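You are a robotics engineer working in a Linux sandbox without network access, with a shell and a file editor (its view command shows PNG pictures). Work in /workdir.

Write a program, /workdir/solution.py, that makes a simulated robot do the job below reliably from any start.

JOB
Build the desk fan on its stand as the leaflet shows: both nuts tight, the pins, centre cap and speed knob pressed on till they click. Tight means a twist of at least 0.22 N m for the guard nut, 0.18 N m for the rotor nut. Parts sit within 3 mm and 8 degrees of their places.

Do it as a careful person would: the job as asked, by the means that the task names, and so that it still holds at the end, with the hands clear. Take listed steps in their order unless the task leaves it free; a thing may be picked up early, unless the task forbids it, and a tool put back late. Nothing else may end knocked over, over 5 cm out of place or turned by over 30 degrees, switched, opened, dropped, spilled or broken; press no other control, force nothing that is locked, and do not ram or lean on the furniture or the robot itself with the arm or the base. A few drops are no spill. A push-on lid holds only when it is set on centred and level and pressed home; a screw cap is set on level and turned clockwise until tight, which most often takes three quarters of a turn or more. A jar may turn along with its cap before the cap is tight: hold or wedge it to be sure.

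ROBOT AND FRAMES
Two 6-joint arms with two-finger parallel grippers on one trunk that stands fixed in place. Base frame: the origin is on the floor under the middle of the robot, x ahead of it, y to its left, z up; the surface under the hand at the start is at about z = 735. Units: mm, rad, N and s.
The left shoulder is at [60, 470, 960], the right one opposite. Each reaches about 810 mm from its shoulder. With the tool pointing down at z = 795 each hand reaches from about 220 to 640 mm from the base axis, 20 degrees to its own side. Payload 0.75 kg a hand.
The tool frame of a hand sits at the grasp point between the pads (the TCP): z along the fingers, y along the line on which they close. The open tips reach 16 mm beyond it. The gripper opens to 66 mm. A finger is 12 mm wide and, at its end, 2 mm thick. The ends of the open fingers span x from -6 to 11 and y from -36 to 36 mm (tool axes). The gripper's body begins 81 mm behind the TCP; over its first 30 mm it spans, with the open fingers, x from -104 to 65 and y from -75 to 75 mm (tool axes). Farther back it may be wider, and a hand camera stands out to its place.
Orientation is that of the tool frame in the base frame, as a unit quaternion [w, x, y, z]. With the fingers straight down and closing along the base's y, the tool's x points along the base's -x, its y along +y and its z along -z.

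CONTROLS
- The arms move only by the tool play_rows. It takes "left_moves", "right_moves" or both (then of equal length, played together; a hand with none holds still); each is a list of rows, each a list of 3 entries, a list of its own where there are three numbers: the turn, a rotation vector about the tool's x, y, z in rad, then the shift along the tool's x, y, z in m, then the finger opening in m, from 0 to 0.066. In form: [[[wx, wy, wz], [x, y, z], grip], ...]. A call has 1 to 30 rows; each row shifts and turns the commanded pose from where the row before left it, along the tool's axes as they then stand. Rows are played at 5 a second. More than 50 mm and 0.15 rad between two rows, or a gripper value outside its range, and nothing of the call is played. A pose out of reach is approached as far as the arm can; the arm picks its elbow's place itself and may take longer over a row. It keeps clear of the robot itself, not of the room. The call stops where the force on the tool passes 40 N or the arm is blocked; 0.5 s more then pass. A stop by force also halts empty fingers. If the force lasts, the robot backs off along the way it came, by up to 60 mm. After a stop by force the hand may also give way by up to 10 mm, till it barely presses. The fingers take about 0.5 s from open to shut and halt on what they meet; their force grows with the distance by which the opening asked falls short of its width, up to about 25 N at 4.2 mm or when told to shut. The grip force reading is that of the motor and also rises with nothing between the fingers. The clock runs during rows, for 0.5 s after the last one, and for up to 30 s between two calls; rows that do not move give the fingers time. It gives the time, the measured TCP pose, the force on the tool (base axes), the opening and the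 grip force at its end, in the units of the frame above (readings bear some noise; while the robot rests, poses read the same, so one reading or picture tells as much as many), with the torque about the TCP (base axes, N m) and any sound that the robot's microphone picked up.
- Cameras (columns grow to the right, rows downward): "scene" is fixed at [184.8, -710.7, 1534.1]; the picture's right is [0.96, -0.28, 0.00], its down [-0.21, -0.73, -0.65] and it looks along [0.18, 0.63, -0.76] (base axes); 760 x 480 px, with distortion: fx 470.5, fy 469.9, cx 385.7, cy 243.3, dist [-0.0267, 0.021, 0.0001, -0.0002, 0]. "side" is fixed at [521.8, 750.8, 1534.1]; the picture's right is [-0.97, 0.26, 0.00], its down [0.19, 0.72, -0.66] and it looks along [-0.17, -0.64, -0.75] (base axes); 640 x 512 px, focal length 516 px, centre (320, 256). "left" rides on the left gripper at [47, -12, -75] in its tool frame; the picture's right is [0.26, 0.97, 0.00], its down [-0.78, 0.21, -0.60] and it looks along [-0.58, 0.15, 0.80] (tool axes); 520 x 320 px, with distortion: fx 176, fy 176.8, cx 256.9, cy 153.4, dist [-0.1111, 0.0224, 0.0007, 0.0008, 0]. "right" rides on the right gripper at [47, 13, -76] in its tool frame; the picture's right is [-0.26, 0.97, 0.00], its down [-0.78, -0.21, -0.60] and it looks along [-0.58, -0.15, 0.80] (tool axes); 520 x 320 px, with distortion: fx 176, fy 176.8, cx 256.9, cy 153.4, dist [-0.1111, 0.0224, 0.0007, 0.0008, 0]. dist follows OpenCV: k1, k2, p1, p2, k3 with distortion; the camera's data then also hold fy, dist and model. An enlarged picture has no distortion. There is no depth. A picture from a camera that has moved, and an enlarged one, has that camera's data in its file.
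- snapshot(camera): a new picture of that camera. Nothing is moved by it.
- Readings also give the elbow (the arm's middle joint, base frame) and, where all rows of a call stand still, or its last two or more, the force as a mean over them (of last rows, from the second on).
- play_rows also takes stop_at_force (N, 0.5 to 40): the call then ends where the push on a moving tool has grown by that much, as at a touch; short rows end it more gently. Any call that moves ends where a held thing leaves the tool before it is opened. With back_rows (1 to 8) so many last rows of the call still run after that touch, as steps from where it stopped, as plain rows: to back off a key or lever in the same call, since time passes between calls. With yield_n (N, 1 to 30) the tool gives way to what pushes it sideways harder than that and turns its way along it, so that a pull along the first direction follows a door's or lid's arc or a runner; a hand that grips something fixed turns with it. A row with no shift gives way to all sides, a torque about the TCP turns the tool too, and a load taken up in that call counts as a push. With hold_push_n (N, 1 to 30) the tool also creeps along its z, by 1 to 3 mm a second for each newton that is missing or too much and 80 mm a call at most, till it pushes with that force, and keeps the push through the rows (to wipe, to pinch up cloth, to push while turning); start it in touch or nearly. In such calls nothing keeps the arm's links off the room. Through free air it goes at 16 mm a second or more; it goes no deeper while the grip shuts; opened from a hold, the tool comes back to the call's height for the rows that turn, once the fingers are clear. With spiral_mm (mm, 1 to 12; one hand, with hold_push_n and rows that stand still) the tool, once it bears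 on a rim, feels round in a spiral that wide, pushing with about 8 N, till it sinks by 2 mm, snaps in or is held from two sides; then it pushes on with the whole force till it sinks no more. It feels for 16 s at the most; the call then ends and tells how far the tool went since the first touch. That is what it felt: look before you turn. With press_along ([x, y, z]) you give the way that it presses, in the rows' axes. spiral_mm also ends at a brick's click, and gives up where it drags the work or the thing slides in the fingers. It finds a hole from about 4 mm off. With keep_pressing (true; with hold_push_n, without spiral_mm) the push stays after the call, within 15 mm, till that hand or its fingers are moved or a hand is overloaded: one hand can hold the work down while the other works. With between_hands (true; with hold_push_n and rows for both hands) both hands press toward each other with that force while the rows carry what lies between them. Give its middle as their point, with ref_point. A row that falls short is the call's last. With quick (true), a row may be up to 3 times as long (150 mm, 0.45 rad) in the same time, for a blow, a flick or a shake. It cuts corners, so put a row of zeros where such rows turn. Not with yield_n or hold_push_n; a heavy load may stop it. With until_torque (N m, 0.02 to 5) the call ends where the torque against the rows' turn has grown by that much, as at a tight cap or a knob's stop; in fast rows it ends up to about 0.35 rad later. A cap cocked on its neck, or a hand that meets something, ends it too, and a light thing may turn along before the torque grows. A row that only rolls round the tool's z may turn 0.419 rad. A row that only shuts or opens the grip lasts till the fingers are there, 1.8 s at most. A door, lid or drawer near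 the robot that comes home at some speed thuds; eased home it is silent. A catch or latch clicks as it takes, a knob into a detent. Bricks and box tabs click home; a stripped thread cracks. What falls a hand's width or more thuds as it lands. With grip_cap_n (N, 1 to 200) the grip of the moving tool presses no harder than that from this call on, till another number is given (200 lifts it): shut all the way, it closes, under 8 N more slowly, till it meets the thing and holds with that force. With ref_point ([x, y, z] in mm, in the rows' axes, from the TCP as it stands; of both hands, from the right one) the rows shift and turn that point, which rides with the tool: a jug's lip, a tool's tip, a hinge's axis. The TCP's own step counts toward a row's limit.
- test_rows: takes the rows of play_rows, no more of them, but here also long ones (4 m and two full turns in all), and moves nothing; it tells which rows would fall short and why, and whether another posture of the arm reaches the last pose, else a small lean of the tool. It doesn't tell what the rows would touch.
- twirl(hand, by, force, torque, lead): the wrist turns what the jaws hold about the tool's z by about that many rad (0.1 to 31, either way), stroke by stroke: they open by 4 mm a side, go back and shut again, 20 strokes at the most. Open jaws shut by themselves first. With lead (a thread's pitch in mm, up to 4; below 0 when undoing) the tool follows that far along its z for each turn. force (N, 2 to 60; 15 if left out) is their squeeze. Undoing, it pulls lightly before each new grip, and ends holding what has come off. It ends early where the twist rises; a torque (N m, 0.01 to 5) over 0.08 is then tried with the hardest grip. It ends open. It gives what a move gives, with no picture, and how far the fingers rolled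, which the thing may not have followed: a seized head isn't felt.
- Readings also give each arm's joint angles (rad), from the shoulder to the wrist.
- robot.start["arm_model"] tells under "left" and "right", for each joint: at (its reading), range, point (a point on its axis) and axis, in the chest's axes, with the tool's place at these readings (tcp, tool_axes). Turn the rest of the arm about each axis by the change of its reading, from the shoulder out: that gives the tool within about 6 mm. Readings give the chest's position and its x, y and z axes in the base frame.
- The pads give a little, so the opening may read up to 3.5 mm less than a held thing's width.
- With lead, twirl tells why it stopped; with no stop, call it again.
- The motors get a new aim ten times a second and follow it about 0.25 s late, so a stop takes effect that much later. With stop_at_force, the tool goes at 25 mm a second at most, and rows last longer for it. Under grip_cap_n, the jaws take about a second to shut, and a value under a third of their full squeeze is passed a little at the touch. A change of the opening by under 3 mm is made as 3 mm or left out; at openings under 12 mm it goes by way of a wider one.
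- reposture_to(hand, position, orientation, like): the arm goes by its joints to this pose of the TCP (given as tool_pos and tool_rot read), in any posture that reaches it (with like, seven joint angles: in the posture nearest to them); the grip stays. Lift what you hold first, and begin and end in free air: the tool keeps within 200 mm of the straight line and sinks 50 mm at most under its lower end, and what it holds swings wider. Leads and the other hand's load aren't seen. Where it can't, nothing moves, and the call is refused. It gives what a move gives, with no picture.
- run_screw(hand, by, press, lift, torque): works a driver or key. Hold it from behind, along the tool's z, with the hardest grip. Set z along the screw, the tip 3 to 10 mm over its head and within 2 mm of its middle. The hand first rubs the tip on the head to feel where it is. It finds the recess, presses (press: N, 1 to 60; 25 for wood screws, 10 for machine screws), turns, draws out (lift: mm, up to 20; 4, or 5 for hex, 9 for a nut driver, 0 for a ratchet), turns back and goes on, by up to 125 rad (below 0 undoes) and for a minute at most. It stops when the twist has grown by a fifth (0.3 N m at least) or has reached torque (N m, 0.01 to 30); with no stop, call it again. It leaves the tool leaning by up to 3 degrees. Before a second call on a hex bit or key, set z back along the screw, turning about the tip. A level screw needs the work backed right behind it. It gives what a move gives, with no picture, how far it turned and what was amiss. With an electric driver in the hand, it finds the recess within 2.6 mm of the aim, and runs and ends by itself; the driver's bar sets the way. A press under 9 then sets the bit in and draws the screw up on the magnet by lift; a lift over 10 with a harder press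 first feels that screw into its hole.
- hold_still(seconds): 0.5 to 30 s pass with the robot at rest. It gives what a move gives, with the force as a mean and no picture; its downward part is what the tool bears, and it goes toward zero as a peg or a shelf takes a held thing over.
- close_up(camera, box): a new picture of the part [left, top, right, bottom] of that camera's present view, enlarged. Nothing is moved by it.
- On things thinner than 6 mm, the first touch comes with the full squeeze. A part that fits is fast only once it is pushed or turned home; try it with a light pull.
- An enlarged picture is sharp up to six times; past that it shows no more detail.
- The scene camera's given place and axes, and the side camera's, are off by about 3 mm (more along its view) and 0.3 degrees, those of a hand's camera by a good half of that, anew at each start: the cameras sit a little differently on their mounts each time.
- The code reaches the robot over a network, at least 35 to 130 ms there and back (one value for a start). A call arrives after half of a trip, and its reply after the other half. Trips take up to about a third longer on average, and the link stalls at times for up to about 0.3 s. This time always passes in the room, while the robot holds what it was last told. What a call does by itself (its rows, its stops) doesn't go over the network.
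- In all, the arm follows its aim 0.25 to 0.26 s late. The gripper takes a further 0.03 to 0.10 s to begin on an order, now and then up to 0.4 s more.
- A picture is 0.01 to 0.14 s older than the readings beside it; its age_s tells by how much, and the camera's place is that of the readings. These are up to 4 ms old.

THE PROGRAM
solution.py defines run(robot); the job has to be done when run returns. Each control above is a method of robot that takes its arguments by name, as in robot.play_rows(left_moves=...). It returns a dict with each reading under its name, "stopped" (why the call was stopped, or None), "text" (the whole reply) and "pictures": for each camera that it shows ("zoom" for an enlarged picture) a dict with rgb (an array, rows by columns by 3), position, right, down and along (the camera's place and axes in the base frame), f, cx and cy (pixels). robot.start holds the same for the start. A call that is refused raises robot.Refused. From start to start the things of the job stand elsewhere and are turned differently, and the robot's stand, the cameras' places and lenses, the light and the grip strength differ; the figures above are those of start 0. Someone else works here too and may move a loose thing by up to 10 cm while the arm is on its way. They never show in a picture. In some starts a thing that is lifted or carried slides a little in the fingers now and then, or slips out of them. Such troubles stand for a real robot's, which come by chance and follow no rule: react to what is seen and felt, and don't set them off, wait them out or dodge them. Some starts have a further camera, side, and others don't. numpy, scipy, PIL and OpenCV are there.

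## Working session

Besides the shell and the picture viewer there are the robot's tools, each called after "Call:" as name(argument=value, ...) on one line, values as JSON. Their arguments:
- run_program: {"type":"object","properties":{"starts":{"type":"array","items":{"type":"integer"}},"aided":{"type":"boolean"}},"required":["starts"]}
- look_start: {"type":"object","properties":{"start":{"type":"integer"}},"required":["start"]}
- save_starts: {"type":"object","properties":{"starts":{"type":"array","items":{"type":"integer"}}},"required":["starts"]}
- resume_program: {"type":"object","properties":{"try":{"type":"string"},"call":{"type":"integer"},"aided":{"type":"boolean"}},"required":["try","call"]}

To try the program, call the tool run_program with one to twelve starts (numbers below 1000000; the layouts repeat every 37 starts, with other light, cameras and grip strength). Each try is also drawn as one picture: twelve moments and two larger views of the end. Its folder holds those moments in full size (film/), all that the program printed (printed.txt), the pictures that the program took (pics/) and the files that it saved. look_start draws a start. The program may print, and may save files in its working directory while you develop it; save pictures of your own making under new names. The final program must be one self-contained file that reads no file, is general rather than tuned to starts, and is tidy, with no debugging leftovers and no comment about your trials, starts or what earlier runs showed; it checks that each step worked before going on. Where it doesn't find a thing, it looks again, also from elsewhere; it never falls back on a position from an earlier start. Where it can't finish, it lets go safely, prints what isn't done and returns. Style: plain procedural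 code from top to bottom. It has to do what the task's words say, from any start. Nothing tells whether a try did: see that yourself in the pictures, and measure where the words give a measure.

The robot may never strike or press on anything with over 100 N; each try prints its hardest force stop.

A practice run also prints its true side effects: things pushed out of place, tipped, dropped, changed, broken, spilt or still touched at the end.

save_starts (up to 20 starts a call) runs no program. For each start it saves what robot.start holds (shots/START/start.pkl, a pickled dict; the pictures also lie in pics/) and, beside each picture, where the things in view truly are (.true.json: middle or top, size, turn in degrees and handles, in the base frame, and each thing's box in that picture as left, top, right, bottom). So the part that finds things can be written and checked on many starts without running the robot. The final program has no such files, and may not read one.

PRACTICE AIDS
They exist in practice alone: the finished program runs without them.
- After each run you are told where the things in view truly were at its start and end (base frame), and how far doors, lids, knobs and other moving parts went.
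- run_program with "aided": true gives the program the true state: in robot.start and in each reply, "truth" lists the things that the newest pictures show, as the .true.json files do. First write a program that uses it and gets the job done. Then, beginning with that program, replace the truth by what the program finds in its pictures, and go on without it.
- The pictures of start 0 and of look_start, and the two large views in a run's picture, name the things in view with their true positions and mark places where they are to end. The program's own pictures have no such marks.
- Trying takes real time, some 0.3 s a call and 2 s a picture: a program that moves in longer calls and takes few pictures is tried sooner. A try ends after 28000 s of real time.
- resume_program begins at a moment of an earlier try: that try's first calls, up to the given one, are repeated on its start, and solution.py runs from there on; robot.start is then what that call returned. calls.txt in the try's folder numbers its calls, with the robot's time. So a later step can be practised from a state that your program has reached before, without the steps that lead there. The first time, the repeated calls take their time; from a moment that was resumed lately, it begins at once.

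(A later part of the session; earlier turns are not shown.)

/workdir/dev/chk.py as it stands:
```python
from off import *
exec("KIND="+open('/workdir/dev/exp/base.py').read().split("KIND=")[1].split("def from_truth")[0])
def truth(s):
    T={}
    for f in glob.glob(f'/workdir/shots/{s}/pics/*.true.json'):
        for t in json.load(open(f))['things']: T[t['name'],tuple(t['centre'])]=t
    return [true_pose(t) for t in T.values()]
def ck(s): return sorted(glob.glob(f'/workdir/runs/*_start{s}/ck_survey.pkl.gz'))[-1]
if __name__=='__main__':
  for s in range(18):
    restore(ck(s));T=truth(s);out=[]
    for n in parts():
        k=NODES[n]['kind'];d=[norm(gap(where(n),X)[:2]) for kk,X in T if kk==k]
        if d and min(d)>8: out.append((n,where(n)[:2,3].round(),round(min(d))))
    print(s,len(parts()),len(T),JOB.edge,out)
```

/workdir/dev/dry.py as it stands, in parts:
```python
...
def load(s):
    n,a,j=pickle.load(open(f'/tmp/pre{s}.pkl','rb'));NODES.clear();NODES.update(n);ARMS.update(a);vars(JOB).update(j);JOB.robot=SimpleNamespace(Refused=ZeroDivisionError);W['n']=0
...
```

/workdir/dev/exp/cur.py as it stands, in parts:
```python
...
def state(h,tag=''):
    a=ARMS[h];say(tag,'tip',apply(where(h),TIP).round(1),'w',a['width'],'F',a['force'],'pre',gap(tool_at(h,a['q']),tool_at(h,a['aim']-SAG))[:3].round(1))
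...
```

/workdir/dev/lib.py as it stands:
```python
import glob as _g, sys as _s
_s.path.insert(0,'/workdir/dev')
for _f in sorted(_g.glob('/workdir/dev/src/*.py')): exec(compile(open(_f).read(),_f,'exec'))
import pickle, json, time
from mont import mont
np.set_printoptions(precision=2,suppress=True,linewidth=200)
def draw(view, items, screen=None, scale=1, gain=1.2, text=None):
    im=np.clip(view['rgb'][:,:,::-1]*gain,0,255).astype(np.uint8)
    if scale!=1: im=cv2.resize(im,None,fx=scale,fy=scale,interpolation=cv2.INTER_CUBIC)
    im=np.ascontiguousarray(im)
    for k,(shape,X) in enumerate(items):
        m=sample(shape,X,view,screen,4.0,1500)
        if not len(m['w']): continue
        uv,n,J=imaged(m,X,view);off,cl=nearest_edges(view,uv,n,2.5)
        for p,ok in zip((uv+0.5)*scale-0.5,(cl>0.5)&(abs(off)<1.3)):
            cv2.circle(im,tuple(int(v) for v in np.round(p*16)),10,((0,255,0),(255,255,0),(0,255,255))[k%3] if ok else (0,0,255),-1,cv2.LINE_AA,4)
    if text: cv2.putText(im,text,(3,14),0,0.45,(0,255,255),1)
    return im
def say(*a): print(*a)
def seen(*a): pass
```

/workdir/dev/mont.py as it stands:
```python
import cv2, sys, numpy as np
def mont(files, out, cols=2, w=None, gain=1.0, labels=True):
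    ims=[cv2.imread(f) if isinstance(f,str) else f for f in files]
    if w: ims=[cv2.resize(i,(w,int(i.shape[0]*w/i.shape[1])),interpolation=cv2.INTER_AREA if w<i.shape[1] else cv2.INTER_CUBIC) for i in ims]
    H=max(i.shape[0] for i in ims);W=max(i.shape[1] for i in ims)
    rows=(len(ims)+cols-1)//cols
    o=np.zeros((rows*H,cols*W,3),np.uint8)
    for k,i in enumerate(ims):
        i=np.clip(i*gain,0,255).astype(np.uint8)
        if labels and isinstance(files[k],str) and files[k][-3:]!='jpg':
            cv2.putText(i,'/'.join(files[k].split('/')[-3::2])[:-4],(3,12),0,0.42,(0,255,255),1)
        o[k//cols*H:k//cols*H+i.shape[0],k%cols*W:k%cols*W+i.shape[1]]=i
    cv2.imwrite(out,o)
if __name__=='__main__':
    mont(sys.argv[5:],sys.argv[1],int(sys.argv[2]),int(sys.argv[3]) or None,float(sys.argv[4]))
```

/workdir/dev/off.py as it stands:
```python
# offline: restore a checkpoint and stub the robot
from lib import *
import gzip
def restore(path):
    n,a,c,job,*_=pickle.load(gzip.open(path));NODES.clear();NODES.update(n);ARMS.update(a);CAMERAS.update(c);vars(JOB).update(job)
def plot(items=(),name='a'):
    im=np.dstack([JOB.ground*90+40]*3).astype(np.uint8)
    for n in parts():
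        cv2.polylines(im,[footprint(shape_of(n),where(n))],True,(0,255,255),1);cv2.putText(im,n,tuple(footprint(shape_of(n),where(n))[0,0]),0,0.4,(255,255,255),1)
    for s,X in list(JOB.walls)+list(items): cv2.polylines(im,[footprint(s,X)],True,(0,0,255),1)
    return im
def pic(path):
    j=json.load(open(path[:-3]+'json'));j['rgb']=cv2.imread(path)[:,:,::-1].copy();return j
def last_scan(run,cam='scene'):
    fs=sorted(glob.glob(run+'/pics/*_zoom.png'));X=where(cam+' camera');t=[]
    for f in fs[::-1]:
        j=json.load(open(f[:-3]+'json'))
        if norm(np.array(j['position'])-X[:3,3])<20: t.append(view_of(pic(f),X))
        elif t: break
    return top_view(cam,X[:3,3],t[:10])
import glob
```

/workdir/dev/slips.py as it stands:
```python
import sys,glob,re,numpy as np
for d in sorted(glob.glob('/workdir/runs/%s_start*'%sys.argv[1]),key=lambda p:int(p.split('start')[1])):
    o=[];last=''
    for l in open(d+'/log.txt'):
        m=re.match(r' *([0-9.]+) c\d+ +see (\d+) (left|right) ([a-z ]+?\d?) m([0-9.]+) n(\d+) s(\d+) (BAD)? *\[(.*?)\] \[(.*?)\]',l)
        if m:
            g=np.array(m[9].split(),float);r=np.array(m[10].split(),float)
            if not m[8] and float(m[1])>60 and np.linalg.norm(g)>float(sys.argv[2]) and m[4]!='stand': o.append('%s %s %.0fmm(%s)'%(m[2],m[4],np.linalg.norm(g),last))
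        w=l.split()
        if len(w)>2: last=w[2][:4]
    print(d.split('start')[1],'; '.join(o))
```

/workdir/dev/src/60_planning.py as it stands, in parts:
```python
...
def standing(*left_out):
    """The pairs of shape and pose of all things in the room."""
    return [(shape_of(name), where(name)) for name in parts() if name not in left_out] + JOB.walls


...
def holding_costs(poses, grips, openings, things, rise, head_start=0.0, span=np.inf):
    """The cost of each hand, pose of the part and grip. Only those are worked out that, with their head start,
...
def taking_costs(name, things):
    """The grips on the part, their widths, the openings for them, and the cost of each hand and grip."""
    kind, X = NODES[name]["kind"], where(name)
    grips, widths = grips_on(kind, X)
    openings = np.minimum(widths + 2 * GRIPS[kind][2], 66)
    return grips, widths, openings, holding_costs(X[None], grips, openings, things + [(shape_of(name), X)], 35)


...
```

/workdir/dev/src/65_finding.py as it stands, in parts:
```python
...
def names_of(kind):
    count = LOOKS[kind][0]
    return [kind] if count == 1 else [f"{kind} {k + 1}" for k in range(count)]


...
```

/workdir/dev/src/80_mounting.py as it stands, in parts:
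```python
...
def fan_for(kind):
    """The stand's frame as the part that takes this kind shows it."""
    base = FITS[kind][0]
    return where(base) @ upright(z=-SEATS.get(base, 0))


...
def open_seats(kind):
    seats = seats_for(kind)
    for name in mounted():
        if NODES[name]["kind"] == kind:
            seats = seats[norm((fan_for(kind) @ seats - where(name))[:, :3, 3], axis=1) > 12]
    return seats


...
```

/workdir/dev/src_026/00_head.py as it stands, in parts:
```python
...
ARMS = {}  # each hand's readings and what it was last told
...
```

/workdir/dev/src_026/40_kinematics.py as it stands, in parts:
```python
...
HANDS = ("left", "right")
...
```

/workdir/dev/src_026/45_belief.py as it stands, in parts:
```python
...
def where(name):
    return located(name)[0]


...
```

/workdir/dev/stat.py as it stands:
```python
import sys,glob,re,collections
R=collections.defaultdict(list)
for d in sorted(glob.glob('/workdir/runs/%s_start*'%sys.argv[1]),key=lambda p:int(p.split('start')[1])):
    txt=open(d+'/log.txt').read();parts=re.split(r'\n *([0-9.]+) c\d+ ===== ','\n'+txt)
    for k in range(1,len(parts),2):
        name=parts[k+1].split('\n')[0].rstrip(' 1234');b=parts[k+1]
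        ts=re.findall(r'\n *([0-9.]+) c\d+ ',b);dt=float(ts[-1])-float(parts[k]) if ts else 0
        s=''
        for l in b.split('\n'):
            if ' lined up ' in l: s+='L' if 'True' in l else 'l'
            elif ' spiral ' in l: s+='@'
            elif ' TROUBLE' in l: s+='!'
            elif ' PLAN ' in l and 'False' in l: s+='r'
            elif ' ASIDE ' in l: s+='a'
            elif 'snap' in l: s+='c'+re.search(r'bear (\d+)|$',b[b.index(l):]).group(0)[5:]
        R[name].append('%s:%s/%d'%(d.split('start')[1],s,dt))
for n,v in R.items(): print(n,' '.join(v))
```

```bash
cd /workdir/dev && export OMP_NUM_THREADS=1 && cat > /tmp/t.py <<'E'
import sys;sys.path.insert(0,'/workdir/dev')
from off import *
ims=[]
for s in (14,7):
    restore(f'/workdir/runs/028_start{s}/ck_front_guard.pkl.gz')
    for n in names_of('pin'):
        print(s,n,where(n)[:3,3].round(),where(n)[:3,2].round(2))
        g,w,o,t=taking_costs(n,standing(n));print('  taking',t.min((1,2)),np.isfinite(t).sum((1,2)))
    goals=fan_for('pin')@open_seats('pin')
    put=holding_costs(goals,g,w+8,standing(n),35)
    print(put.reshape(2,4,-1).min(2),goals[::24,:2,3].round())
    ims.append(plot()[:,100:1250])
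cv2.imwrite('/workdir/view/a.png',np.vstack(ims))
E
python /tmp/t.py
```

```text
14 pin 1 [ 229. -147.  741.] [-0.26 -0.97 -0.02]
  taking [inf inf] [0 0]
14 pin 2 [ 327. -382.  741.] [ 0.65  0.76 -0.02]
  taking [ inf 0.06] [  0 113]
14 pin 3 [ 425. -467.  741.] [-0.78  0.63  0.04]
  taking [ inf 0.07] [  0 143]
14 pin 4 [ 231. -232.  741.] [-0.93  0.37 -0.01]
  taking [ inf 1.75] [ 0 10]
[[1.47 1.43  inf  inf]
 [ inf 1.37 1.58 1.38]] [[ 449.  -34.]
 [ 310.  -62.]
 [ 338. -201.]
 [ 477. -173.]]
7 pin 1 [ 358. -256.  741.] [-1.   -0.02 -0.  ]
  taking [inf inf] [0 0]
7 pin 2 [ 352. -506.  741.] [-0.99  0.11 -0.  ]
  taking [ inf 0.28] [ 0 35]
7 pin 3 [ 377. -465.  741.] [0.74 0.67 0.  ]
  taking [ inf 0.07] [  0 141]
7 pin 4 [ 458. -487.  741.] [0.94 0.35 0.  ]
  taking [inf  0.] [  0 127]
[[1.41 1.39  inf  inf]
 [ inf 1.33 1.35 1.34]] [[ 440.  -39.]
 [ 302.  -69.]
 [ 332. -208.]
 [ 470. -178.]]
```

View /workdir/view/a.png

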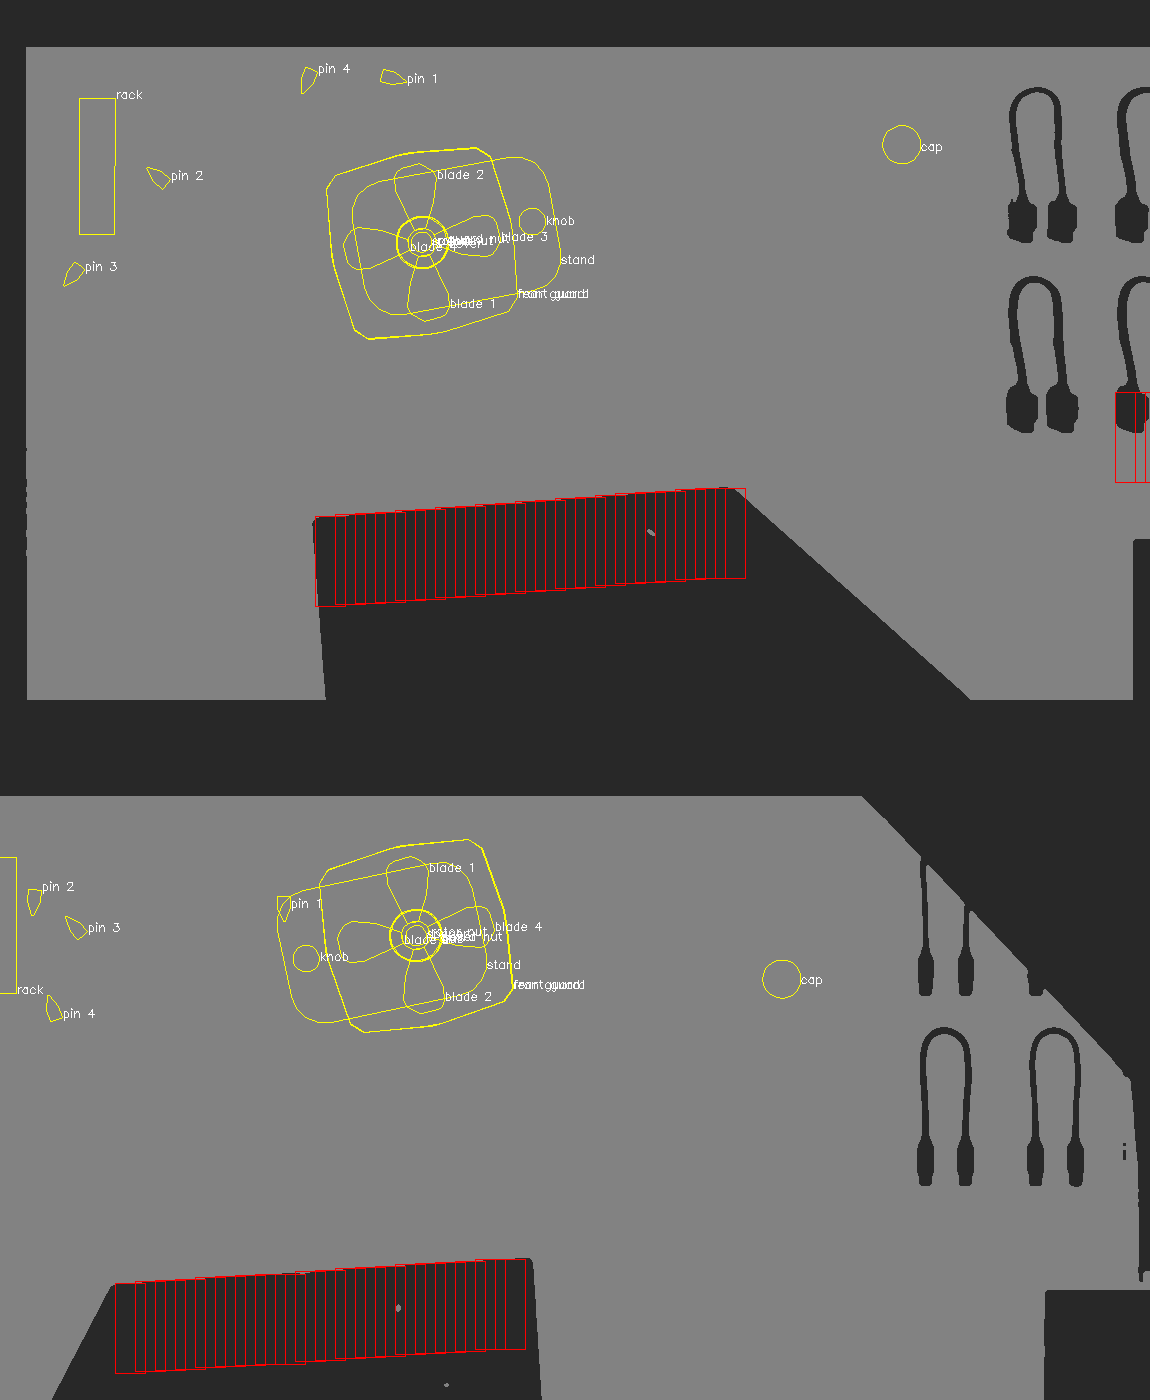

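```bash
cd /workdir && RUN=028 dev/S 14 "SITE" 22; RUN=028 dev/S 7 "SITE" 22;  cd dev; export OMP_NUM_THREADS=1 && cat > /tmp/t.py <<'E'
import sys;sys.path.insert(0,'/workdir/dev')
from chk import *
for s in (14,7):
  print([X[:3,3].round() for k,X in truth(s) if k=='pin'])
  for tag in ('survey','stand','rear_guard'):
    restore(f'/workdir/runs/028_start{s}/ck_{tag}.pkl.gz')
    for n in names_of('pin'):
        g,w,o,t=taking_costs(n,standing(n));print(s,tag,n,where(n)[:3,3].round(),where(n)[:3,2].round(2),'  taking',t.min((1,2)),np.isfinite(t).sum((1,2)))
E
python /tmp/t.py
```

```text
SITE [ 442.84 -108.09] -169 -> [ 392. -100.] -165 cost [18.04   inf 18.04] [0.06]
ASIDE hub right cost 2.18 [ 501. -440.  735.]
grip hub 50.8 [-0.44  1.27  0.6 ]
grip stand 31.1 [-0.41 -0.57 -0.16] slid tip [ 399.  -106.3  834.9] w 31.1 F [12.2  9.7 -4. ] pre [-7.4  6.5 11.9] SLID [-7.84  6.42 -0.11 -0.    0.    0.03]
===== knob
PLAN knob left cost 1.19 True [374.   3. 755.] tilt [15. 15.]
grip knob 24.6 [0.1  0.23 0.85]
lined up False knob rel [   0.28 -112.61   30.84] [ -0.2  -0.7 -89.9]
pushed knob rel [  -0.08 -112.27   21.77] [ -0.3  -0.3 -89.9]
load knob rel [  -0.19 -112.19   21.82] [  0.2   0.4 -90.2] [0.21 2.12 0.38]
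down knob rel [  -0.24 -111.36   21.22] [  0.2   0.2 -89.8]
bear 7 [ 0.2 -0.3 11.7] knob rel [  -0.21 -111.54   21.1 ] [  0.1  -0.  -89.9]
bear 11 [-2.9  4.3 15.4] knob rel [  -0.23 -111.79   20.99] [ -0.   -0.2 -89.9]
bear 15 [-2.8  5.2 19.4] knob rel [  -0.25 -112.19   20.96] [ -0.3  -0.4 -89.9]
bear 19 [-3.2  5.9 22.3] knob rel [  -0.12 -112.43   20.82] [ -0.5  -0.7 -89.8]
  < play_rows None ['heard: snap']
bear 23 [-1.5  2.  24.6] knob rel [  -0.22 -112.52   19.92] [ -0.5  -0.8 -89.8]
DONE knob rel [  -0.01 -112.03   20.09] [ -0.4  -0.7 -89.6] [0.07 0.39 0.78] [True, True, True]
===== rear guard
ASIDE blade 3 right cost 2.73 [ 622. -360.  735.]
grip blade 3 5.8 [-0.08 -0.57  0.17]
PLAN rear guard left cost 0.86 True [ 400. -106.  830.] tilt [15. 15.]
SITE [ 611.47 -154.21] -77 -> [ 401. -100.] 15 cost [20.33   inf 20.33] [1.13]
ASIDE spacer right cost 1.77 [ 376. -315.  735.]
grip spacer 18.5 [ 0.08 -0.25  0.33]
ASIDE blade 4 right cost 2.12 [ 599. -300.  735.]
grip blade 4 10.2 [-1.31 -0.54 -0.  ]
grip stand 30.9 [ 0.57  0.79 -0.45] slid tip [ 400.4 -106.3  836.3] w 30.8 F [-6.7 -6.4 -5.9] pre [-0.5  6.1  3.7] SLID [ 0.12  5.34 -0.01  0.    0.   -0.04]
===== knob
PLAN knob right cost 0.04 True [ 435. -212.  755.] tilt [0. 0.]
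grip knob 24.8 [-1.61 -1.3  -0.72]
lined up False knob rel [   0.87 -111.53   31.67] [ -0.3   0.1 -45. ]
pushed knob rel [   2.4  -111.23   27.59] [ -0.1  -0.2 -45. ]
bear 4 [-0.3 -0.5  3. ] knob rel [   1.26 -111.81   24.6 ] [ -0.3   0.1 -45. ]
load knob rel [  -1.23 -112.46   25.17] [ -8.3   9.2 -44.4] [ 1.28  5.47 12.05]
lined up False knob rel [   0.23 -112.02   31.13] [  0.8  -0.7 -45. ]
pushed knob rel [  -1.26 -112.45   23.24] [  0.2  -0.3 -45.3]
load knob rel [  -1.39 -112.57   22.96] [ -0.8   0.7 -45.5] [1.47 3.26 1.  ]
down knob rel [  -0.24 -112.18   20.63] [  0.2  -0.1 -45. ]
bear 7 [-1.5 -1.  13.1] knob rel [  -0.22 -112.32   20.56] [  0.3  -0.3 -45. ]
bear 11 [ 0.1  0.  18.4] knob rel [  -0.2  -112.44   20.48] [  0.3  -0.5 -44.8]
  < play_rows None ['heard: snap']
bear 15 [ 3.6  3.9 20.6] knob rel [  -0.71 -112.89   19.52] [  0.1  -0.6 -44.9]
DONE knob rel [  -0.61 -112.4    20.05] [ -0.6  -0.2 -44.3] [0.68 0.35 0.59] [True, True, False]
[array([ 430., -465.,  741.]), array([ 234., -230.,  741.]), array([ 230., -143.,  741.]), array([ 329., -380.,  741.])]
14 survey pin 1 [ 232. -146.  741.] [-0.25 -0.97 -0.  ]   taking [1.9  0.47] [ 3 25]
14 survey pin 2 [ 331. -381.  741.] [ 0.64  0.77 -0.  ]   taking [ inf 0.06] [  0 105]
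14 survey pin 3 [ 429. -467.  741.] [-0.88  0.47  0.  ]   taking [ inf 0.06] [  0 121]
14 survey pin 4 [ 234. -231.  741.] [-0.97  0.24  0.  ]   taking [ inf 0.54] [ 0 35]
14 stand pin 1 [ 230. -147.  741.] [-0.25 -0.97 -0.  ]   taking [3.08 0.74] [ 2 20]
14 stand pin 2 [ 329. -382.  741.] [ 0.64  0.77 -0.  ]   taking [ inf 0.06] [  0 105]
14 stand pin 3 [ 428. -467.  741.] [-0.88  0.47 -0.  ]   taking [ inf 0.06] [  0 120]
14 stand pin 4 [ 233. -232.  741.] [-0.97  0.24 -0.  ]   taking [ inf 0.54] [ 0 31]
14 rear_guard pin 1 [ 229. -147.  741.] [-0.26 -0.97 -0.02]   taking [ inf 3.12] [0 2]
14 rear_guard pin 2 [ 327. -382.  741.] [ 0.65  0.76 -0.02]   taking [ inf 0.06] [  0 103]
14 rear_guard pin 3 [ 426. -467.  741.] [-0.78  0.62  0.04]   taking [ inf 0.07] [  0 133]
14 rear_guard pin 4 [ 231. -232.  741.] [-0.93  0.37 -0.01]   taking [ inf 1.41] [ 0 16]
[array([ 355., -255.,  741.]), array([ 452., -486.,  741.]), array([ 374., -468.,  741.]), array([ 348., -505.,  741.])]
7 survey pin 1 [ 357. -256.  741.] [-1.   -0.01 -0.  ]   taking [ inf 0.03] [  0 135]
7 survey pin 2 [ 350. -506.  741.] [-0.99  0.11 -0.  ]   taking [ inf 0.28] [ 0 32]
7 survey pin 3 [ 376. -465.  741.] [0.75 0.67 0.  ]   taking [ inf 0.07] [  0 136]
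7 survey pin 4 [ 457. -487.  741.] [0.94 0.35 0.  ]   taking [inf  0.] [ 0 98]
7 stand pin 1 [ 358. -256.  741.] [-1.   -0.01 -0.  ]   taking [ inf 0.03] [  0 103]
7 stand pin 2 [ 351. -507.  741.] [-0.99  0.11 -0.  ]   taking [ inf 0.28] [ 0 32]
7 stand pin 3 [ 376. -465.  741.] [0.74 0.67 0.  ]   taking [ inf 0.07] [  0 135]
7 stand pin 4 [ 458. -488.  741.] [0.94 0.35 0.  ]   taking [inf  0.] [ 0 99]
7 rear_guard pin 1 [ 357. -256.  741.] [-1.   -0.01 -0.  ]   taking [ inf 0.76] [ 0 18]
7 rear_guard pin 2 [ 351. -506.  741.] [-0.99  0.11 -0.  ]   taking [ inf 0.28] [ 0 32]
7 rear_guard pin 3 [ 376. -465.  741.] [0.74 0.67 0.  ]   taking [ inf 0.07] [  0 136]
7 rear_guard pin 4 [ 458. -487.  741.] [0.94 0.35 0.  ]   taking [inf  0.] [ 0 99]
```

```bash
cd /workdir && grep -l "left the tool" runs/02[68]*/log.txt; grep -h -c thud runs/028*/log.txt | paste -sd' '; python dev/slips.py 028 3.5 | cut -c1-400; RUN=028 dev/S 42 "===== knob" 24;  RUN=028 dev/S 9 "===== knob" 24; RUN=028 dev/S 12 "===== guard nut" 10
```

```text
runs/026_start1/log.txt
runs/028_start41/log.txt
runs/028_start43/log.txt
0 0 0 0 0 0 0 0 0 0 0 0
7 079 rear guard 9mm(grip); 114 guard nut 4mm(grip); 145 guard nut 4mm(see); 154 guard nut 4mm(see); 181 guard nut 5mm(see); 872 pin 3 7mm(see)
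9 061 knob 8mm(TROU); 062 knob 5mm(TROU); 063 knob 12mm(see); 122 rear guard 7mm(grip); 123 rear guard 4mm(see); 183 guard nut 4mm(see); 286 spacer 4mm(spir); 511 blade 4 4mm(PLAN); 849 pin 3 5mm(grip); 882 pin 3 9mm(see)
10 030 hub 6mm(see); 035 blade 3 5mm(see); 040 blade 1 10mm(see); 051 knob 4mm(PLAN); 078 pin 3 4mm(ASID); 085 rear guard 8mm(grip); 685 rotor nut 6mm(see)
12 037 pin 3 4mm(ASID); 086 rear guard 7mm(grip); 087 rear guard 4mm(see)
14 037 knob 4mm(PLAN); 071 rear guard 7mm(grip); 234 guard nut 4mm(see); 495 blade 4 6mm(see)
17 061 knob 4mm(spir); 075 rear guard 5mm(grip); 199 guard nut 4mm(see); 210 guard nut 4mm(see); 215 spacer 5mm(grip); 559 cover 6mm(see); 868 pin 4 7mm(grip); 871 pin 4 5mm(see); 885 pin 4 5mm(grip)
18 073 rear guard 6mm(grip); 090 rear guard 4mm(push); 092 rear guard 4mm(load); 152 guard nut 4mm(see); 206 guard nut 5mm(see); 217 guard nut 4mm(see); 618 rotor nut 4mm(see); 744 pin 1 4mm(see); 832 pin 4 4mm(see); 913 cap 4mm(see)
37 831 pin 4 4mm(PLAN)
38 046 blade 1 10mm(see)
41 080 rear guard 7mm(grip); 204 guard nut 4mm(see); 306 blade 1 4mm(PLAN)
42 061 knob 5mm(spir)
43 079 rear guard 7mm(grip); 096 rear guard 4mm(push); 098 rear guard 4mm(load); 180 guard nut 4mm(see)
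===== knob
PLAN knob left cost 0.57 True [292. 154. 755.] tilt [0. 0.]
grip knob 24.6 [-0.43  0.1  -0.02]
lined up False knob rel [   2.05 -111.53   31.38] [-0.1 -0.3 45.2]
pushed knob rel [   3.64 -109.5    28.43] [ 0.2 -0.7 45. ]
bear 4 [-3.7  4.8 13.3] knob rel [   3.69 -109.51   28.35] [ 0.2 -0.6 45. ]
  < play_rows stopped in row 5 (left hand): it sank and
bears again, or is held from two sides; the commanded pose is now the measured one ['the left tool wen
spiral knob rel [   0.88 -112.49   23.43] [ 0.6 -0.5 45.2]
load knob rel [  -0.21 -112.45   24.72] [-7.8 18.  45.3] [ 0.41  5.02 19.1 ]
lined up False knob rel [  -0.23 -112.77   29.97] [-0.1  0.1 44.9]
TROUBLE out of the left arm's reach
TROUBLE no clear way for the left arm
TROUBLE no clear way for the left arm
TROUBLE no clear way for the left arm
TROUBLE no clear way for the left arm
TROUBLE no clear way for the left arm end; real 336
===== knob
PLAN knob left cost 1.00 True [513.  74. 755.] tilt [15. 15.]
grip knob 24.8 [ 0.1  -0.13  0.5 ]
lined up False knob rel [  -1.18 -114.29   33.15] [  0.    0.2 -14.9]
pushed knob rel [  -2.68 -118.49   28.82] [ -1.1   0.5 -14.8]
bear 4 [-1.3  0.6 12.3] knob rel [  -3.02 -118.79   28.62] [ -1.2   0.5 -14.8]
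  < play_rows None ['the left tool went since the first touch: [-1.3, 1.4, -7.4]']
spiral knob rel [  -0.99 -114.8    20.78] [ -1.4   0.6 -15. ]
TROUBLE the knob is not in the hand as it should be
TROUBLE out of the left arm's reach
GONE [] MISSING []
PLAN knob left cost 2.32 True [508.  84. 755.] tilt [38. 38.]
grip knob 24.6 [-0.96  0.22 -0.7 ]
lined up True knob rel [  -0.02 -112.25   30.64] [ -0.    0.2 -15.1]
pushed knob rel [  -0.49 -113.23   28.11] [ -0.3   0.6 -14.9]
bear 4 [ 5.  -5.6  4.4] knob rel [   2.01 -109.79   21.01] [ -0.1  -0.2 -15.3]
load knob rel [   1.86 -109.79   21.43] [ -0.3   1.4 -15.5] [2.96 1.73 1.47]
down knob rel [   0.59 -112.56   21.06] [ -0.1   0.4 -14.7]
bear 7 [ 7.4 -3.8 14.1] knob rel [   0.86 -112.76   20.74] [ -0.5   0.  -15. ]
  < play_rows None ['heard: snap']
bear 11 [ 4.2 -4.8 17.7] knob rel [   1.35 -112.27   19.77] [ -1.1  -0.9 -15.7]
DONE knob rel [   0.44 -111.99   19.9 ] [ -0.4  -0.1 -16. ] [0.46 0.2  0.42] [True, True, False]
===== rear guard
ASIDE cover left cost 2.17 [626. 435. 735.]
===== guard nut
PLAN guard nut right cost 1.57 True [320. -62. 833.] tilt [0. 0.]
grip guard nut 45.5 [-2.48  1.95 -0.48]
TROUBLE out of the right arm's reach
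TROUBLE no clear way for the right arm
TROUBLE no clear way for the right arm
TROUBLE no clear way for the right arm
TROUBLE no clear way for the right arm
TROUBLE no clear way for the right arm end; real 568
```

```bash
cd /workdir && python dev/stat.py 028 | cut -c1-420; cd dev; export OMP_NUM_THREADS=1; cat > /tmp/t.py <<'E'
import sys;sys.path.insert(0,'/workdir/dev')
from off import *
for s in (42,9,14,7,12,37,38,41):
  for tag in ('stand','guard_nut','rotor_nut'):
    try: restore(f'/workdir/runs/028_start{s}/ck_{tag}.pkl.gz')
    except: continue
    print(s,tag,[(ARMS[h]['play']*1000).round(1).tolist() for h in HANDS])
for s in (42,12):
    d,n,c,a,_=pickle.load(open(f'/workdir/runs/028_start{s}/state.pkl','rb'));print(s,{h:a[h]['q'].round(2) for h in HANDS},[n[h+' arm']['pose'].round(3) for h in HANDS])
E
python /tmp/t.py
```

```text
stand 7:aa/123 9:aa/130 10:aaaa/206 12:aaaa/213 14:a/109 17:aa/121 18:aaa/154 37:aa/125 38:aaaa/169 41:aaa/131 42:aa/116 43:aaaa/157
knob 7:llc15/53 9:l@!!Lc11/116 10:Lc11/39 12:Lc19/35 14:lc23/46 17:L@lc11/72 18:Lc15/34 37:Lc15/33 38:lc11/39 41:l@c15/47 42:l@l!!!!!!/77 43:lc15/38
rear guard 7:aL/72 9:aal/94 10:al/81 12:L/33 14:al!l/144 17:L/42 18:LL/46 37:l/42 38:al/61 41:aL/58 43:Ll/47
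guard nut 7:rL/224 9:L/190 10:l@l/235 12:!!!!!!/59 14:L/187 17:L/194 18:rL/219 37:l/183 38:L/175 41:L/178 43:L/179
spacer 7:lL/54 9:L@LL/66 10:lL/50 14:ll/60 17:lL/50 18:LL/45 37:Ll@l@/71 38:lL/44 41:lL/47 43:ll/47
hub 7:l@/51 9:lL/42 10:Ll/50 14:LL/43 17:l@/65 18:lL/48 37:Ll/45 38:LL/38 41:LL/41 43:LL/43
blade 7:l@/48 7:L/37 7:l/46 7:L@/48 9:rl@/83 9:rL/64 9:L/33 9:rL/68 10:l/40 10:l@/60 10:l/42 10:L/37 14:l/44 14:l/45 14:l@/55 14:L/46 17:l/39 17:r!l/98 17:L@/51 17:l@/55 18:rL/61 18:rL/53 18:l/41 18:L@/54 37:l@/57 37:L/36 37:l/44 37:l/45 38:L/36 38:L@/49 38:rl/70 38:L/33 41:l@/44 41:rL/59 41:rL@/68 41:L/33 43:l/41 43:L/37 43:L/42 43:r!L/63
cover 7:Ll/47 9:llL@/68 10:Ll/47 14:LL/52 17:LL/43 18:lL/42 37:LL/43 38:LL/39 41:LL/45 43:LL/45
rotor nut 7:rl@/291 9:L/186 10:rl/290 14:rL/224 17:l/222 18:L/177 37:L/216 38:l@/187 41:L/184 43:l@/229
front guard 7:LL/48 9:l/49 10:l/45 14:L/36 17:rLL@/94 18:l/45 37:L/41 38:L/43 41:L/42 43:L/40
pin 7:!r!rLc7/136 7:rlc7/72 7:lLc15/56 7:rLc7/79 9:Lc15/53 9:lc15/52 9:rLc19/81 9:rlc11/77 10:Lc11/47 10:L!!r!!!!/239 14:!!!!!!/123 17:lc11/57 17:rLc7/72 17:rLc11/79 17:r!rlc15/127 18:Lc15/44 18:Lc11/46 18:rLc7/77 18:rlc7/88 37:Lc11/47 37:Lc15/49 37:Lc11/66 37:rLc11/84 38:!Lc15/84 38:lc15/54 38:rLc11/73 38:rlc11/82 41:L!r!r!r!r!r!/426 43:rL!!!!!!/650
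cap 7:Lc15/59 9:lc11/57 17:Lc11/54 18:!l@c11/96 37:lc15/56 38:Lc15/49
42 stand [[2.2, 13.9, 2.7, 2.3, 2.8, 3.7], [2.0, 10.0, 4.0, 2.5, 2.5, 2.0]]
9 stand [[2.2, 13.5, 6.9, 2.3, 4.7, 2.3], [2.0, 10.0, 4.0, 2.5, 2.5, 2.0]]
9 guard_nut [[2.9, 16.5, 7.6, 3.2, 4.8, 3.3], [2.0, 10.0, 4.0, 2.5, 2.5, 2.0]]
9 rotor_nut [[3.7, 14.8, 7.2, 2.0, 2.9, 2.8], [1.9, 15.6, 4.7, 2.2, 1.7, 2.2]]
14 stand [[2.0, 10.0, 4.0, 2.5, 2.5, 2.0], [1.8, 10.7, 5.7, 2.3, 4.1, 2.1]]
14 guard_nut [[2.2, 10.3, 6.3, 1.9, 3.9, 1.5], [2.5, 13.9, 6.4, 2.4, 2.7, 3.3]]
14 rotor_nut [[2.2, 12.7, 6.3, 3.2, 3.7, 3.4], [3.2, 16.0, 5.7, 3.3, 3.7, 3.4]]
7 stand [[2.0, 10.0, 4.0, 2.5, 2.5, 2.0], [2.1, 13.1, 4.7, 2.4, 3.7, 2.2]]
7 guard_nut [[2.2, 13.3, 4.2, 3.1, 3.4, 4.0], [2.8, 16.5, 2.7, 2.8, 4.0, 4.0]]
7 rotor_nut [[2.5, 14.9, 5.4, 3.4, 3.7, 3.8], [3.9, 14.8, 6.0, 2.4, 4.4, 2.9]]
12 stand [[2.0, 10.0, 4.0, 2.5, 2.5, 2.0], [2.3, 18.4, 5.0, 2.9, 4.2, 3.2]]
37 stand [[1.8, 13.4, 6.7, 2.4, 4.2, 3.3], [2.0, 10.0, 4.0, 2.5, 2.5, 2.0]]
37 guard_nut [[2.3, 13.9, 4.0, 1.8, 2.9, 4.0], [2.0, 10.0, 4.0, 2.5, 2.5, 2.0]]
37 rotor_nut [[2.8, 13.9, 7.7, 1.4, 4.6, 1.6], [2.5, 11.9, 5.9, 3.1, 2.5, 1.8]]
38 stand [[2.3, 13.8, 4.4, 2.8, 2.1, 2.1], [2.0, 10.0, 4.0, 2.5, 2.5, 2.0]]
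38 guard_nut [[3.0, 14.5, 5.8, 3.0, 3.8, 2.0], [2.0, 10.0, 4.0, 2.5, 2.5, 2.0]]
38 rotor_nut [[3.5, 13.1, 6.1, 2.8, 2.8, 4.0], [2.1, 13.9, 5.1, 2.4, 3.7, 2.6]]
41 stand [[2.3, 14.5, 4.7, 2.7, 5.0, 3.0], [2.0, 10.0, 4.0, 2.5, 2.5, 2.0]]
41 guard_nut [[2.7, 12.9, 8.0, 2.8, 3.9, 4.0], [2.0, 10.0, 4.0, 2.5, 2.5, 2.0]]
41 rotor_nut [[3.4, 11.9, 8.0, 2.9, 3.6, 3.5], [2.1, 13.3, 6.8, 2.0, 4.4, 1.3]]
42 {'left': array([ 0.92,  0.32,  2.24,  0.21,  0.22, -0.37]), 'right': array([ 1.59, -0.44,  2.22, -0.04,  1.33,  0.06])} [array([-0.01,  0.  , -0.01,  0.02,  0.02, -0.  ]), array([-0.01,  0.  , -0.  ,  0.02,  0.02, -0.04])]
12 {'left': array([ 1.63, -0.29,  1.2 , -0.08,  2.13, -0.03]), 'right': array([ 0.09,  1.22,  0.5 , -0.01,  1.44,  0.11])} [array([-0.01,  0.  , -0.01,  0.01,  0.01,  0.02]), array([ 0.  , -0.  ,  0.01,  0.01, -0.03, -0.03])]
```

```bash
cd /workdir && RUN=028 dev/S 10 "===== pin 2" 26; grep -h "body" runs/028_start10/log.txt | head -3 | cut -c1-420; for s in 38 7 17; do grep -h -B3 -A1 "passed its limit" runs/028_start$s/log.txt | cut -c1-170; echo; done
```

```text
===== pin 2
PLAN pin 2 right cost 3.43 True [303. -50. 880.] tilt [36. 54.]
grip pin 2 11.5 [ 0.62 -1.87  0.24]
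lined up True pin 2 rel [ 69.89 -70.07 161.81] [ -0.1  -0.6 150.5]
pushed pin 2 rel [ 69.85 -68.75 147.28] [  0.2  -0.6 150. ]
load pin 2 rel [ 69.95 -69.13 147.44] [ -0.2  -0.4 150.2] [0.74 2.22 0.33]
down pin 2 rel [ 68.98 -69.87 145.14] [  0.7   0.  150.6]
bear 7 [ 0.4 -0.1 19.8] pin 2 rel [ 69.05 -69.83 144.88] [  1.   -0.  150.4]
bear 11 [ 0.6 -5.7 22.3] pin 2 rel [ 72.37 -69.82 141.17] [ -0.7   0.5 149.6]
bear 15 [-1.  -3.1 33.8] pin 2 rel [ 76.75 -69.96 140.04] [ -2.1   1.4 148.7]
  < play_rows stopped in row 3 (right hand): the force on the tool passed its limit at 45 N (the readings are from after the stop); the commanded pose is now
bear 19 [1.9 4.3 2.2] pin 2 rel [ 81.05 -69.23 141.35] [ -2.9   3.  147. ]
  < play_rows stopped in row 10 (right hand): the force on the tool passed its limit at 43 N (the readings are from after the stop); the commanded pose is no
bear 23 [2.5 3.5 3.4] pin 2 rel [ 95.27 -68.1  138.46] [ -7.7   3.9 144.7]
bear 27 [1.  2.  3.1] pin 2 rel [134.4  -59.32  92.87] [-19.3  -1.1 140.4]
  < play_rows None ["right hand out of reach, approached as far as the arm can: row 6 (row 6: the arm would meet the robot's body; short by 6.0 mm and 0.017 
bear 30 [0.5 2.6 2. ] pin 2 rel [152.25 -54.78  70.39] [-24.2  -3.3 137.9]
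TROUBLE the pin 2 did not click
GONE ['pin 2'] MISSING []
PLAN pin 2 left cost 3.63 True [295. -47. 880.] tilt [36. 54.] SEARCH pin 2 left 0.3187781140018691 75.0 [-6.9   8.72  0.45 -0.    0.   -2.33]
TROUBLE the pin 2 is not where it was
GONE [] MISSING []
PLAN pin 2 left cost 4.50 False [327. 160. 741.] tilt [9. 7.] SEARCH pin 2 left 0.3162581290024903 61.0 [-5.98 -0.16 -0.15 -0.    0.   -1.11]
TROUBLE the pin 2 is not where it was
GONE [] MISSING []
PLAN pin 2 left cost 4.76 True [296. -47. 880.] tilt [36. 51.] SEARCH pin 2 left 0.5013644771098246 78.0 [-3.63  5.33 -0.79 -0.    0.   -3.03]
1331.4 c1467   < play_rows None ["right hand out of reach, approached as far as the arm can: row 6 (row 6: the arm would meet the robot's body; short by 6.0 mm and 0.017 rad)"]
  96.9 c110 grip spacer 17.7 [-0.35 -0.49  0.66]
  98.5 c112   see 039 left spacer m0.99 n153 s0  [ 0.8  0.3 -0.2] [-0.1 -0.2 -3.2]
 102.5 c114   see 040 left spacer m0.97 n160 s0  [ 0.  0. -0.] [-0.   0.1  0.2]
 106.5 c117   < play_rows stopped in row 1 (left hand): the force on the tool passed its limit at 40 N (the readings are from after the stop); the commanded pose is now t
 107.7 c119   see 041 left spacer m0.94 n146 s2  [ 0.3 -1.3  1.7] [ 0.1 -0.3  1.6]
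--
 988.4 c1226 PLAN pin 1 right cost 2.83 True [429.  33. 880.] tilt [36. 54.]
1003.1 c1228   see 708 right pin 1 m0.95 n79 s2  [-0.8 -0.  -1.3] [3.8 0.2 0.1]
1004.8 c1230   see 709 right pin 1 m0.89 n81 s1  [ 0.   0.4 -0.4] [ 0.  -0.9  0.1]
1011.5 c1238   < play_rows stopped in row 1 (right hand): the force on the tool passed its limit at 54 N (the readings are from after the stop); the commanded pose is now
1011.5 c1238 grip pin 1 16.0 [ 0.48  0.36 -1.15]

1172.0 c1346 PLAN pin 1 right cost 10.58 False [ 626. -265.  741.] tilt [36. 36.]
1190.8 c1348   see 734 right pin 1 m0.94 n92 s3  [ 1.1 -2.1  2.2] [-0.3 -0.6  2.6]
1192.4 c1350   see 735 right pin 1 m0.96 n86 s1  [ 0.1 -0.9  0.6] [-1.6 -0.3 -0.1]
1194.5 c1352   < play_rows stopped in row 1 (right hand): the force on the tool passed its limit at 40 N (the readings are from after the stop); the commanded pose is now
1194.5 c1352 TROUBLE the right arm was stopped: stopped in row 1 (right hand): the force on the tool passed its limit at 40 N (the readings are from after the stop); the 
1207.8 c1361   see 736 scene stand m0.76 n271 s17  [-0.3  2.4 -0.7] [-0.1 -0.1  2.1]

1360.5 c1548 PLAN pin 4 right cost 14.97 False [ 375. -114.  741.] tilt [14. 15.]
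1377.5 c1551   see 866 right pin 4 m0.93 n78 s1  [-0.3  1.2 -1. ] [ 0.2 -1.8  0.6]
1379.0 c1553   see 867 right pin 4 m0.94 n79 s1  [-0.3  0.3 -0.7] [-0.7 -0.4  0.1]
1382.7 c1557   < play_rows stopped in row 1 (right hand): the force on the tool passed its limit at 41 N (the readings are from after the stop); the commanded pose is now
1382.7 c1557 grip pin 4 11.5 [-2.91 -1.51 -0.7 ]
1384.3 c1559   see 868 right pin 4 m0.80 n75 s6  [1.3 5.3 4.4] [-2.4  0.2  1.5]
1387.1 c1561   see 869 right pin 4 m0.84 n81 s2  [ 0.7 -0.3  0.5] [-2.4 -1.5  0.5]
1391.5 c1564   < play_rows stopped in row 3 (right hand): the force on the tool passed its limit at 40 N (the readings are from after the stop); the commanded pose is now
1391.5 c1564 TROUBLE the right arm was stopped: stopped in row 3 (right hand): the force on the tool passed its limit at 40 N (the readings are from after the stop); the 
1402.1 c1571   see 870 right pin 4 m0.91 n78 s1  [ 1.1  0.6 -1.2] [-0.5 -0.2 -0.3]
```

```bash
cd /workdir && sed -n '/c1226 PLAN pin 1/,/lined up/p' runs/028_start38/log.txt | cut -c1-150 | head -12; sed -n '1225,1242p' runs/028_start38/calls.txt | cut -c1-200; python dev/mont.py view/a.png 3 500 1.0 runs/028_start38/v709.jpg runs/028_start7/v735.jpg runs/028_start17/v867.jpg
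```

```text
 988.4 c1226 PLAN pin 1 right cost 2.83 True [429.  33. 880.] tilt [36. 54.]
1003.1 c1228   see 708 right pin 1 m0.95 n79 s2  [-0.8 -0.  -1.3] [3.8 0.2 0.1]
1004.8 c1230   see 709 right pin 1 m0.89 n81 s1  [ 0.   0.4 -0.4] [ 0.  -0.9  0.1]
1011.5 c1238   < play_rows stopped in row 1 (right hand): the force on the tool passed its limit at 54 N (the readings are from after the stop); the c
1011.5 c1238 grip pin 1 16.0 [ 0.48  0.36 -1.15]
1011.5 c1238 TROUBLE the fingers did not close on the pin 1
1025.5 c1247   see 710 scene stand m0.75 n277 s0  [-0.4  0.7 -1.1] [ 0.  0. -0.]
1025.5 c1248   see 711 side stand m0.75 n257 s0  [-0.1  0.6  0.7] [-0.  0.  0.]
1025.5 c1249   see 712 scene front guard m0.84 n660 s0  [ 0.1 -0.2  0.4] [-0. -0.  0.]
1025.5 c1250   see 713 side front guard m0.88 n654 s0  [-0.   0.1  0. ] [ 0.1 -0.   0. ]
1025.5 c1251   see 714 scene cap m0.96 n70 s0  [-0.1 -0.6  0.9] [ 0.   0.  -0.6]
1025.5 c1252   see 715 scene pin 1 m0.92 n42 s3  [ 0.5 -0.7 -1.5] [-0.   0.4 -0. ]
1225 991.1 s close_up
1226 991.4 s close_up
1227 1003.1 s play_rows
1228 1003.2 s close_up
1229 1004.8 s play_rows
1230 1004.9 s close_up
1231 1006.1 s play_rows
1232 1006.9 s play_rows
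1233 1007.6 s play_rows
1234 1008.4 s play_rows
1235 1009.1 s play_rows
1236 1009.9 s play_rows
1237 1010.6 s play_rows
1238 1011.5 s play_rows
1239 1012.4 s play_rows
1240 1013.8 s play_rows
1241 1015.1 s play_rows
1242 1016.1 s play_rows
```

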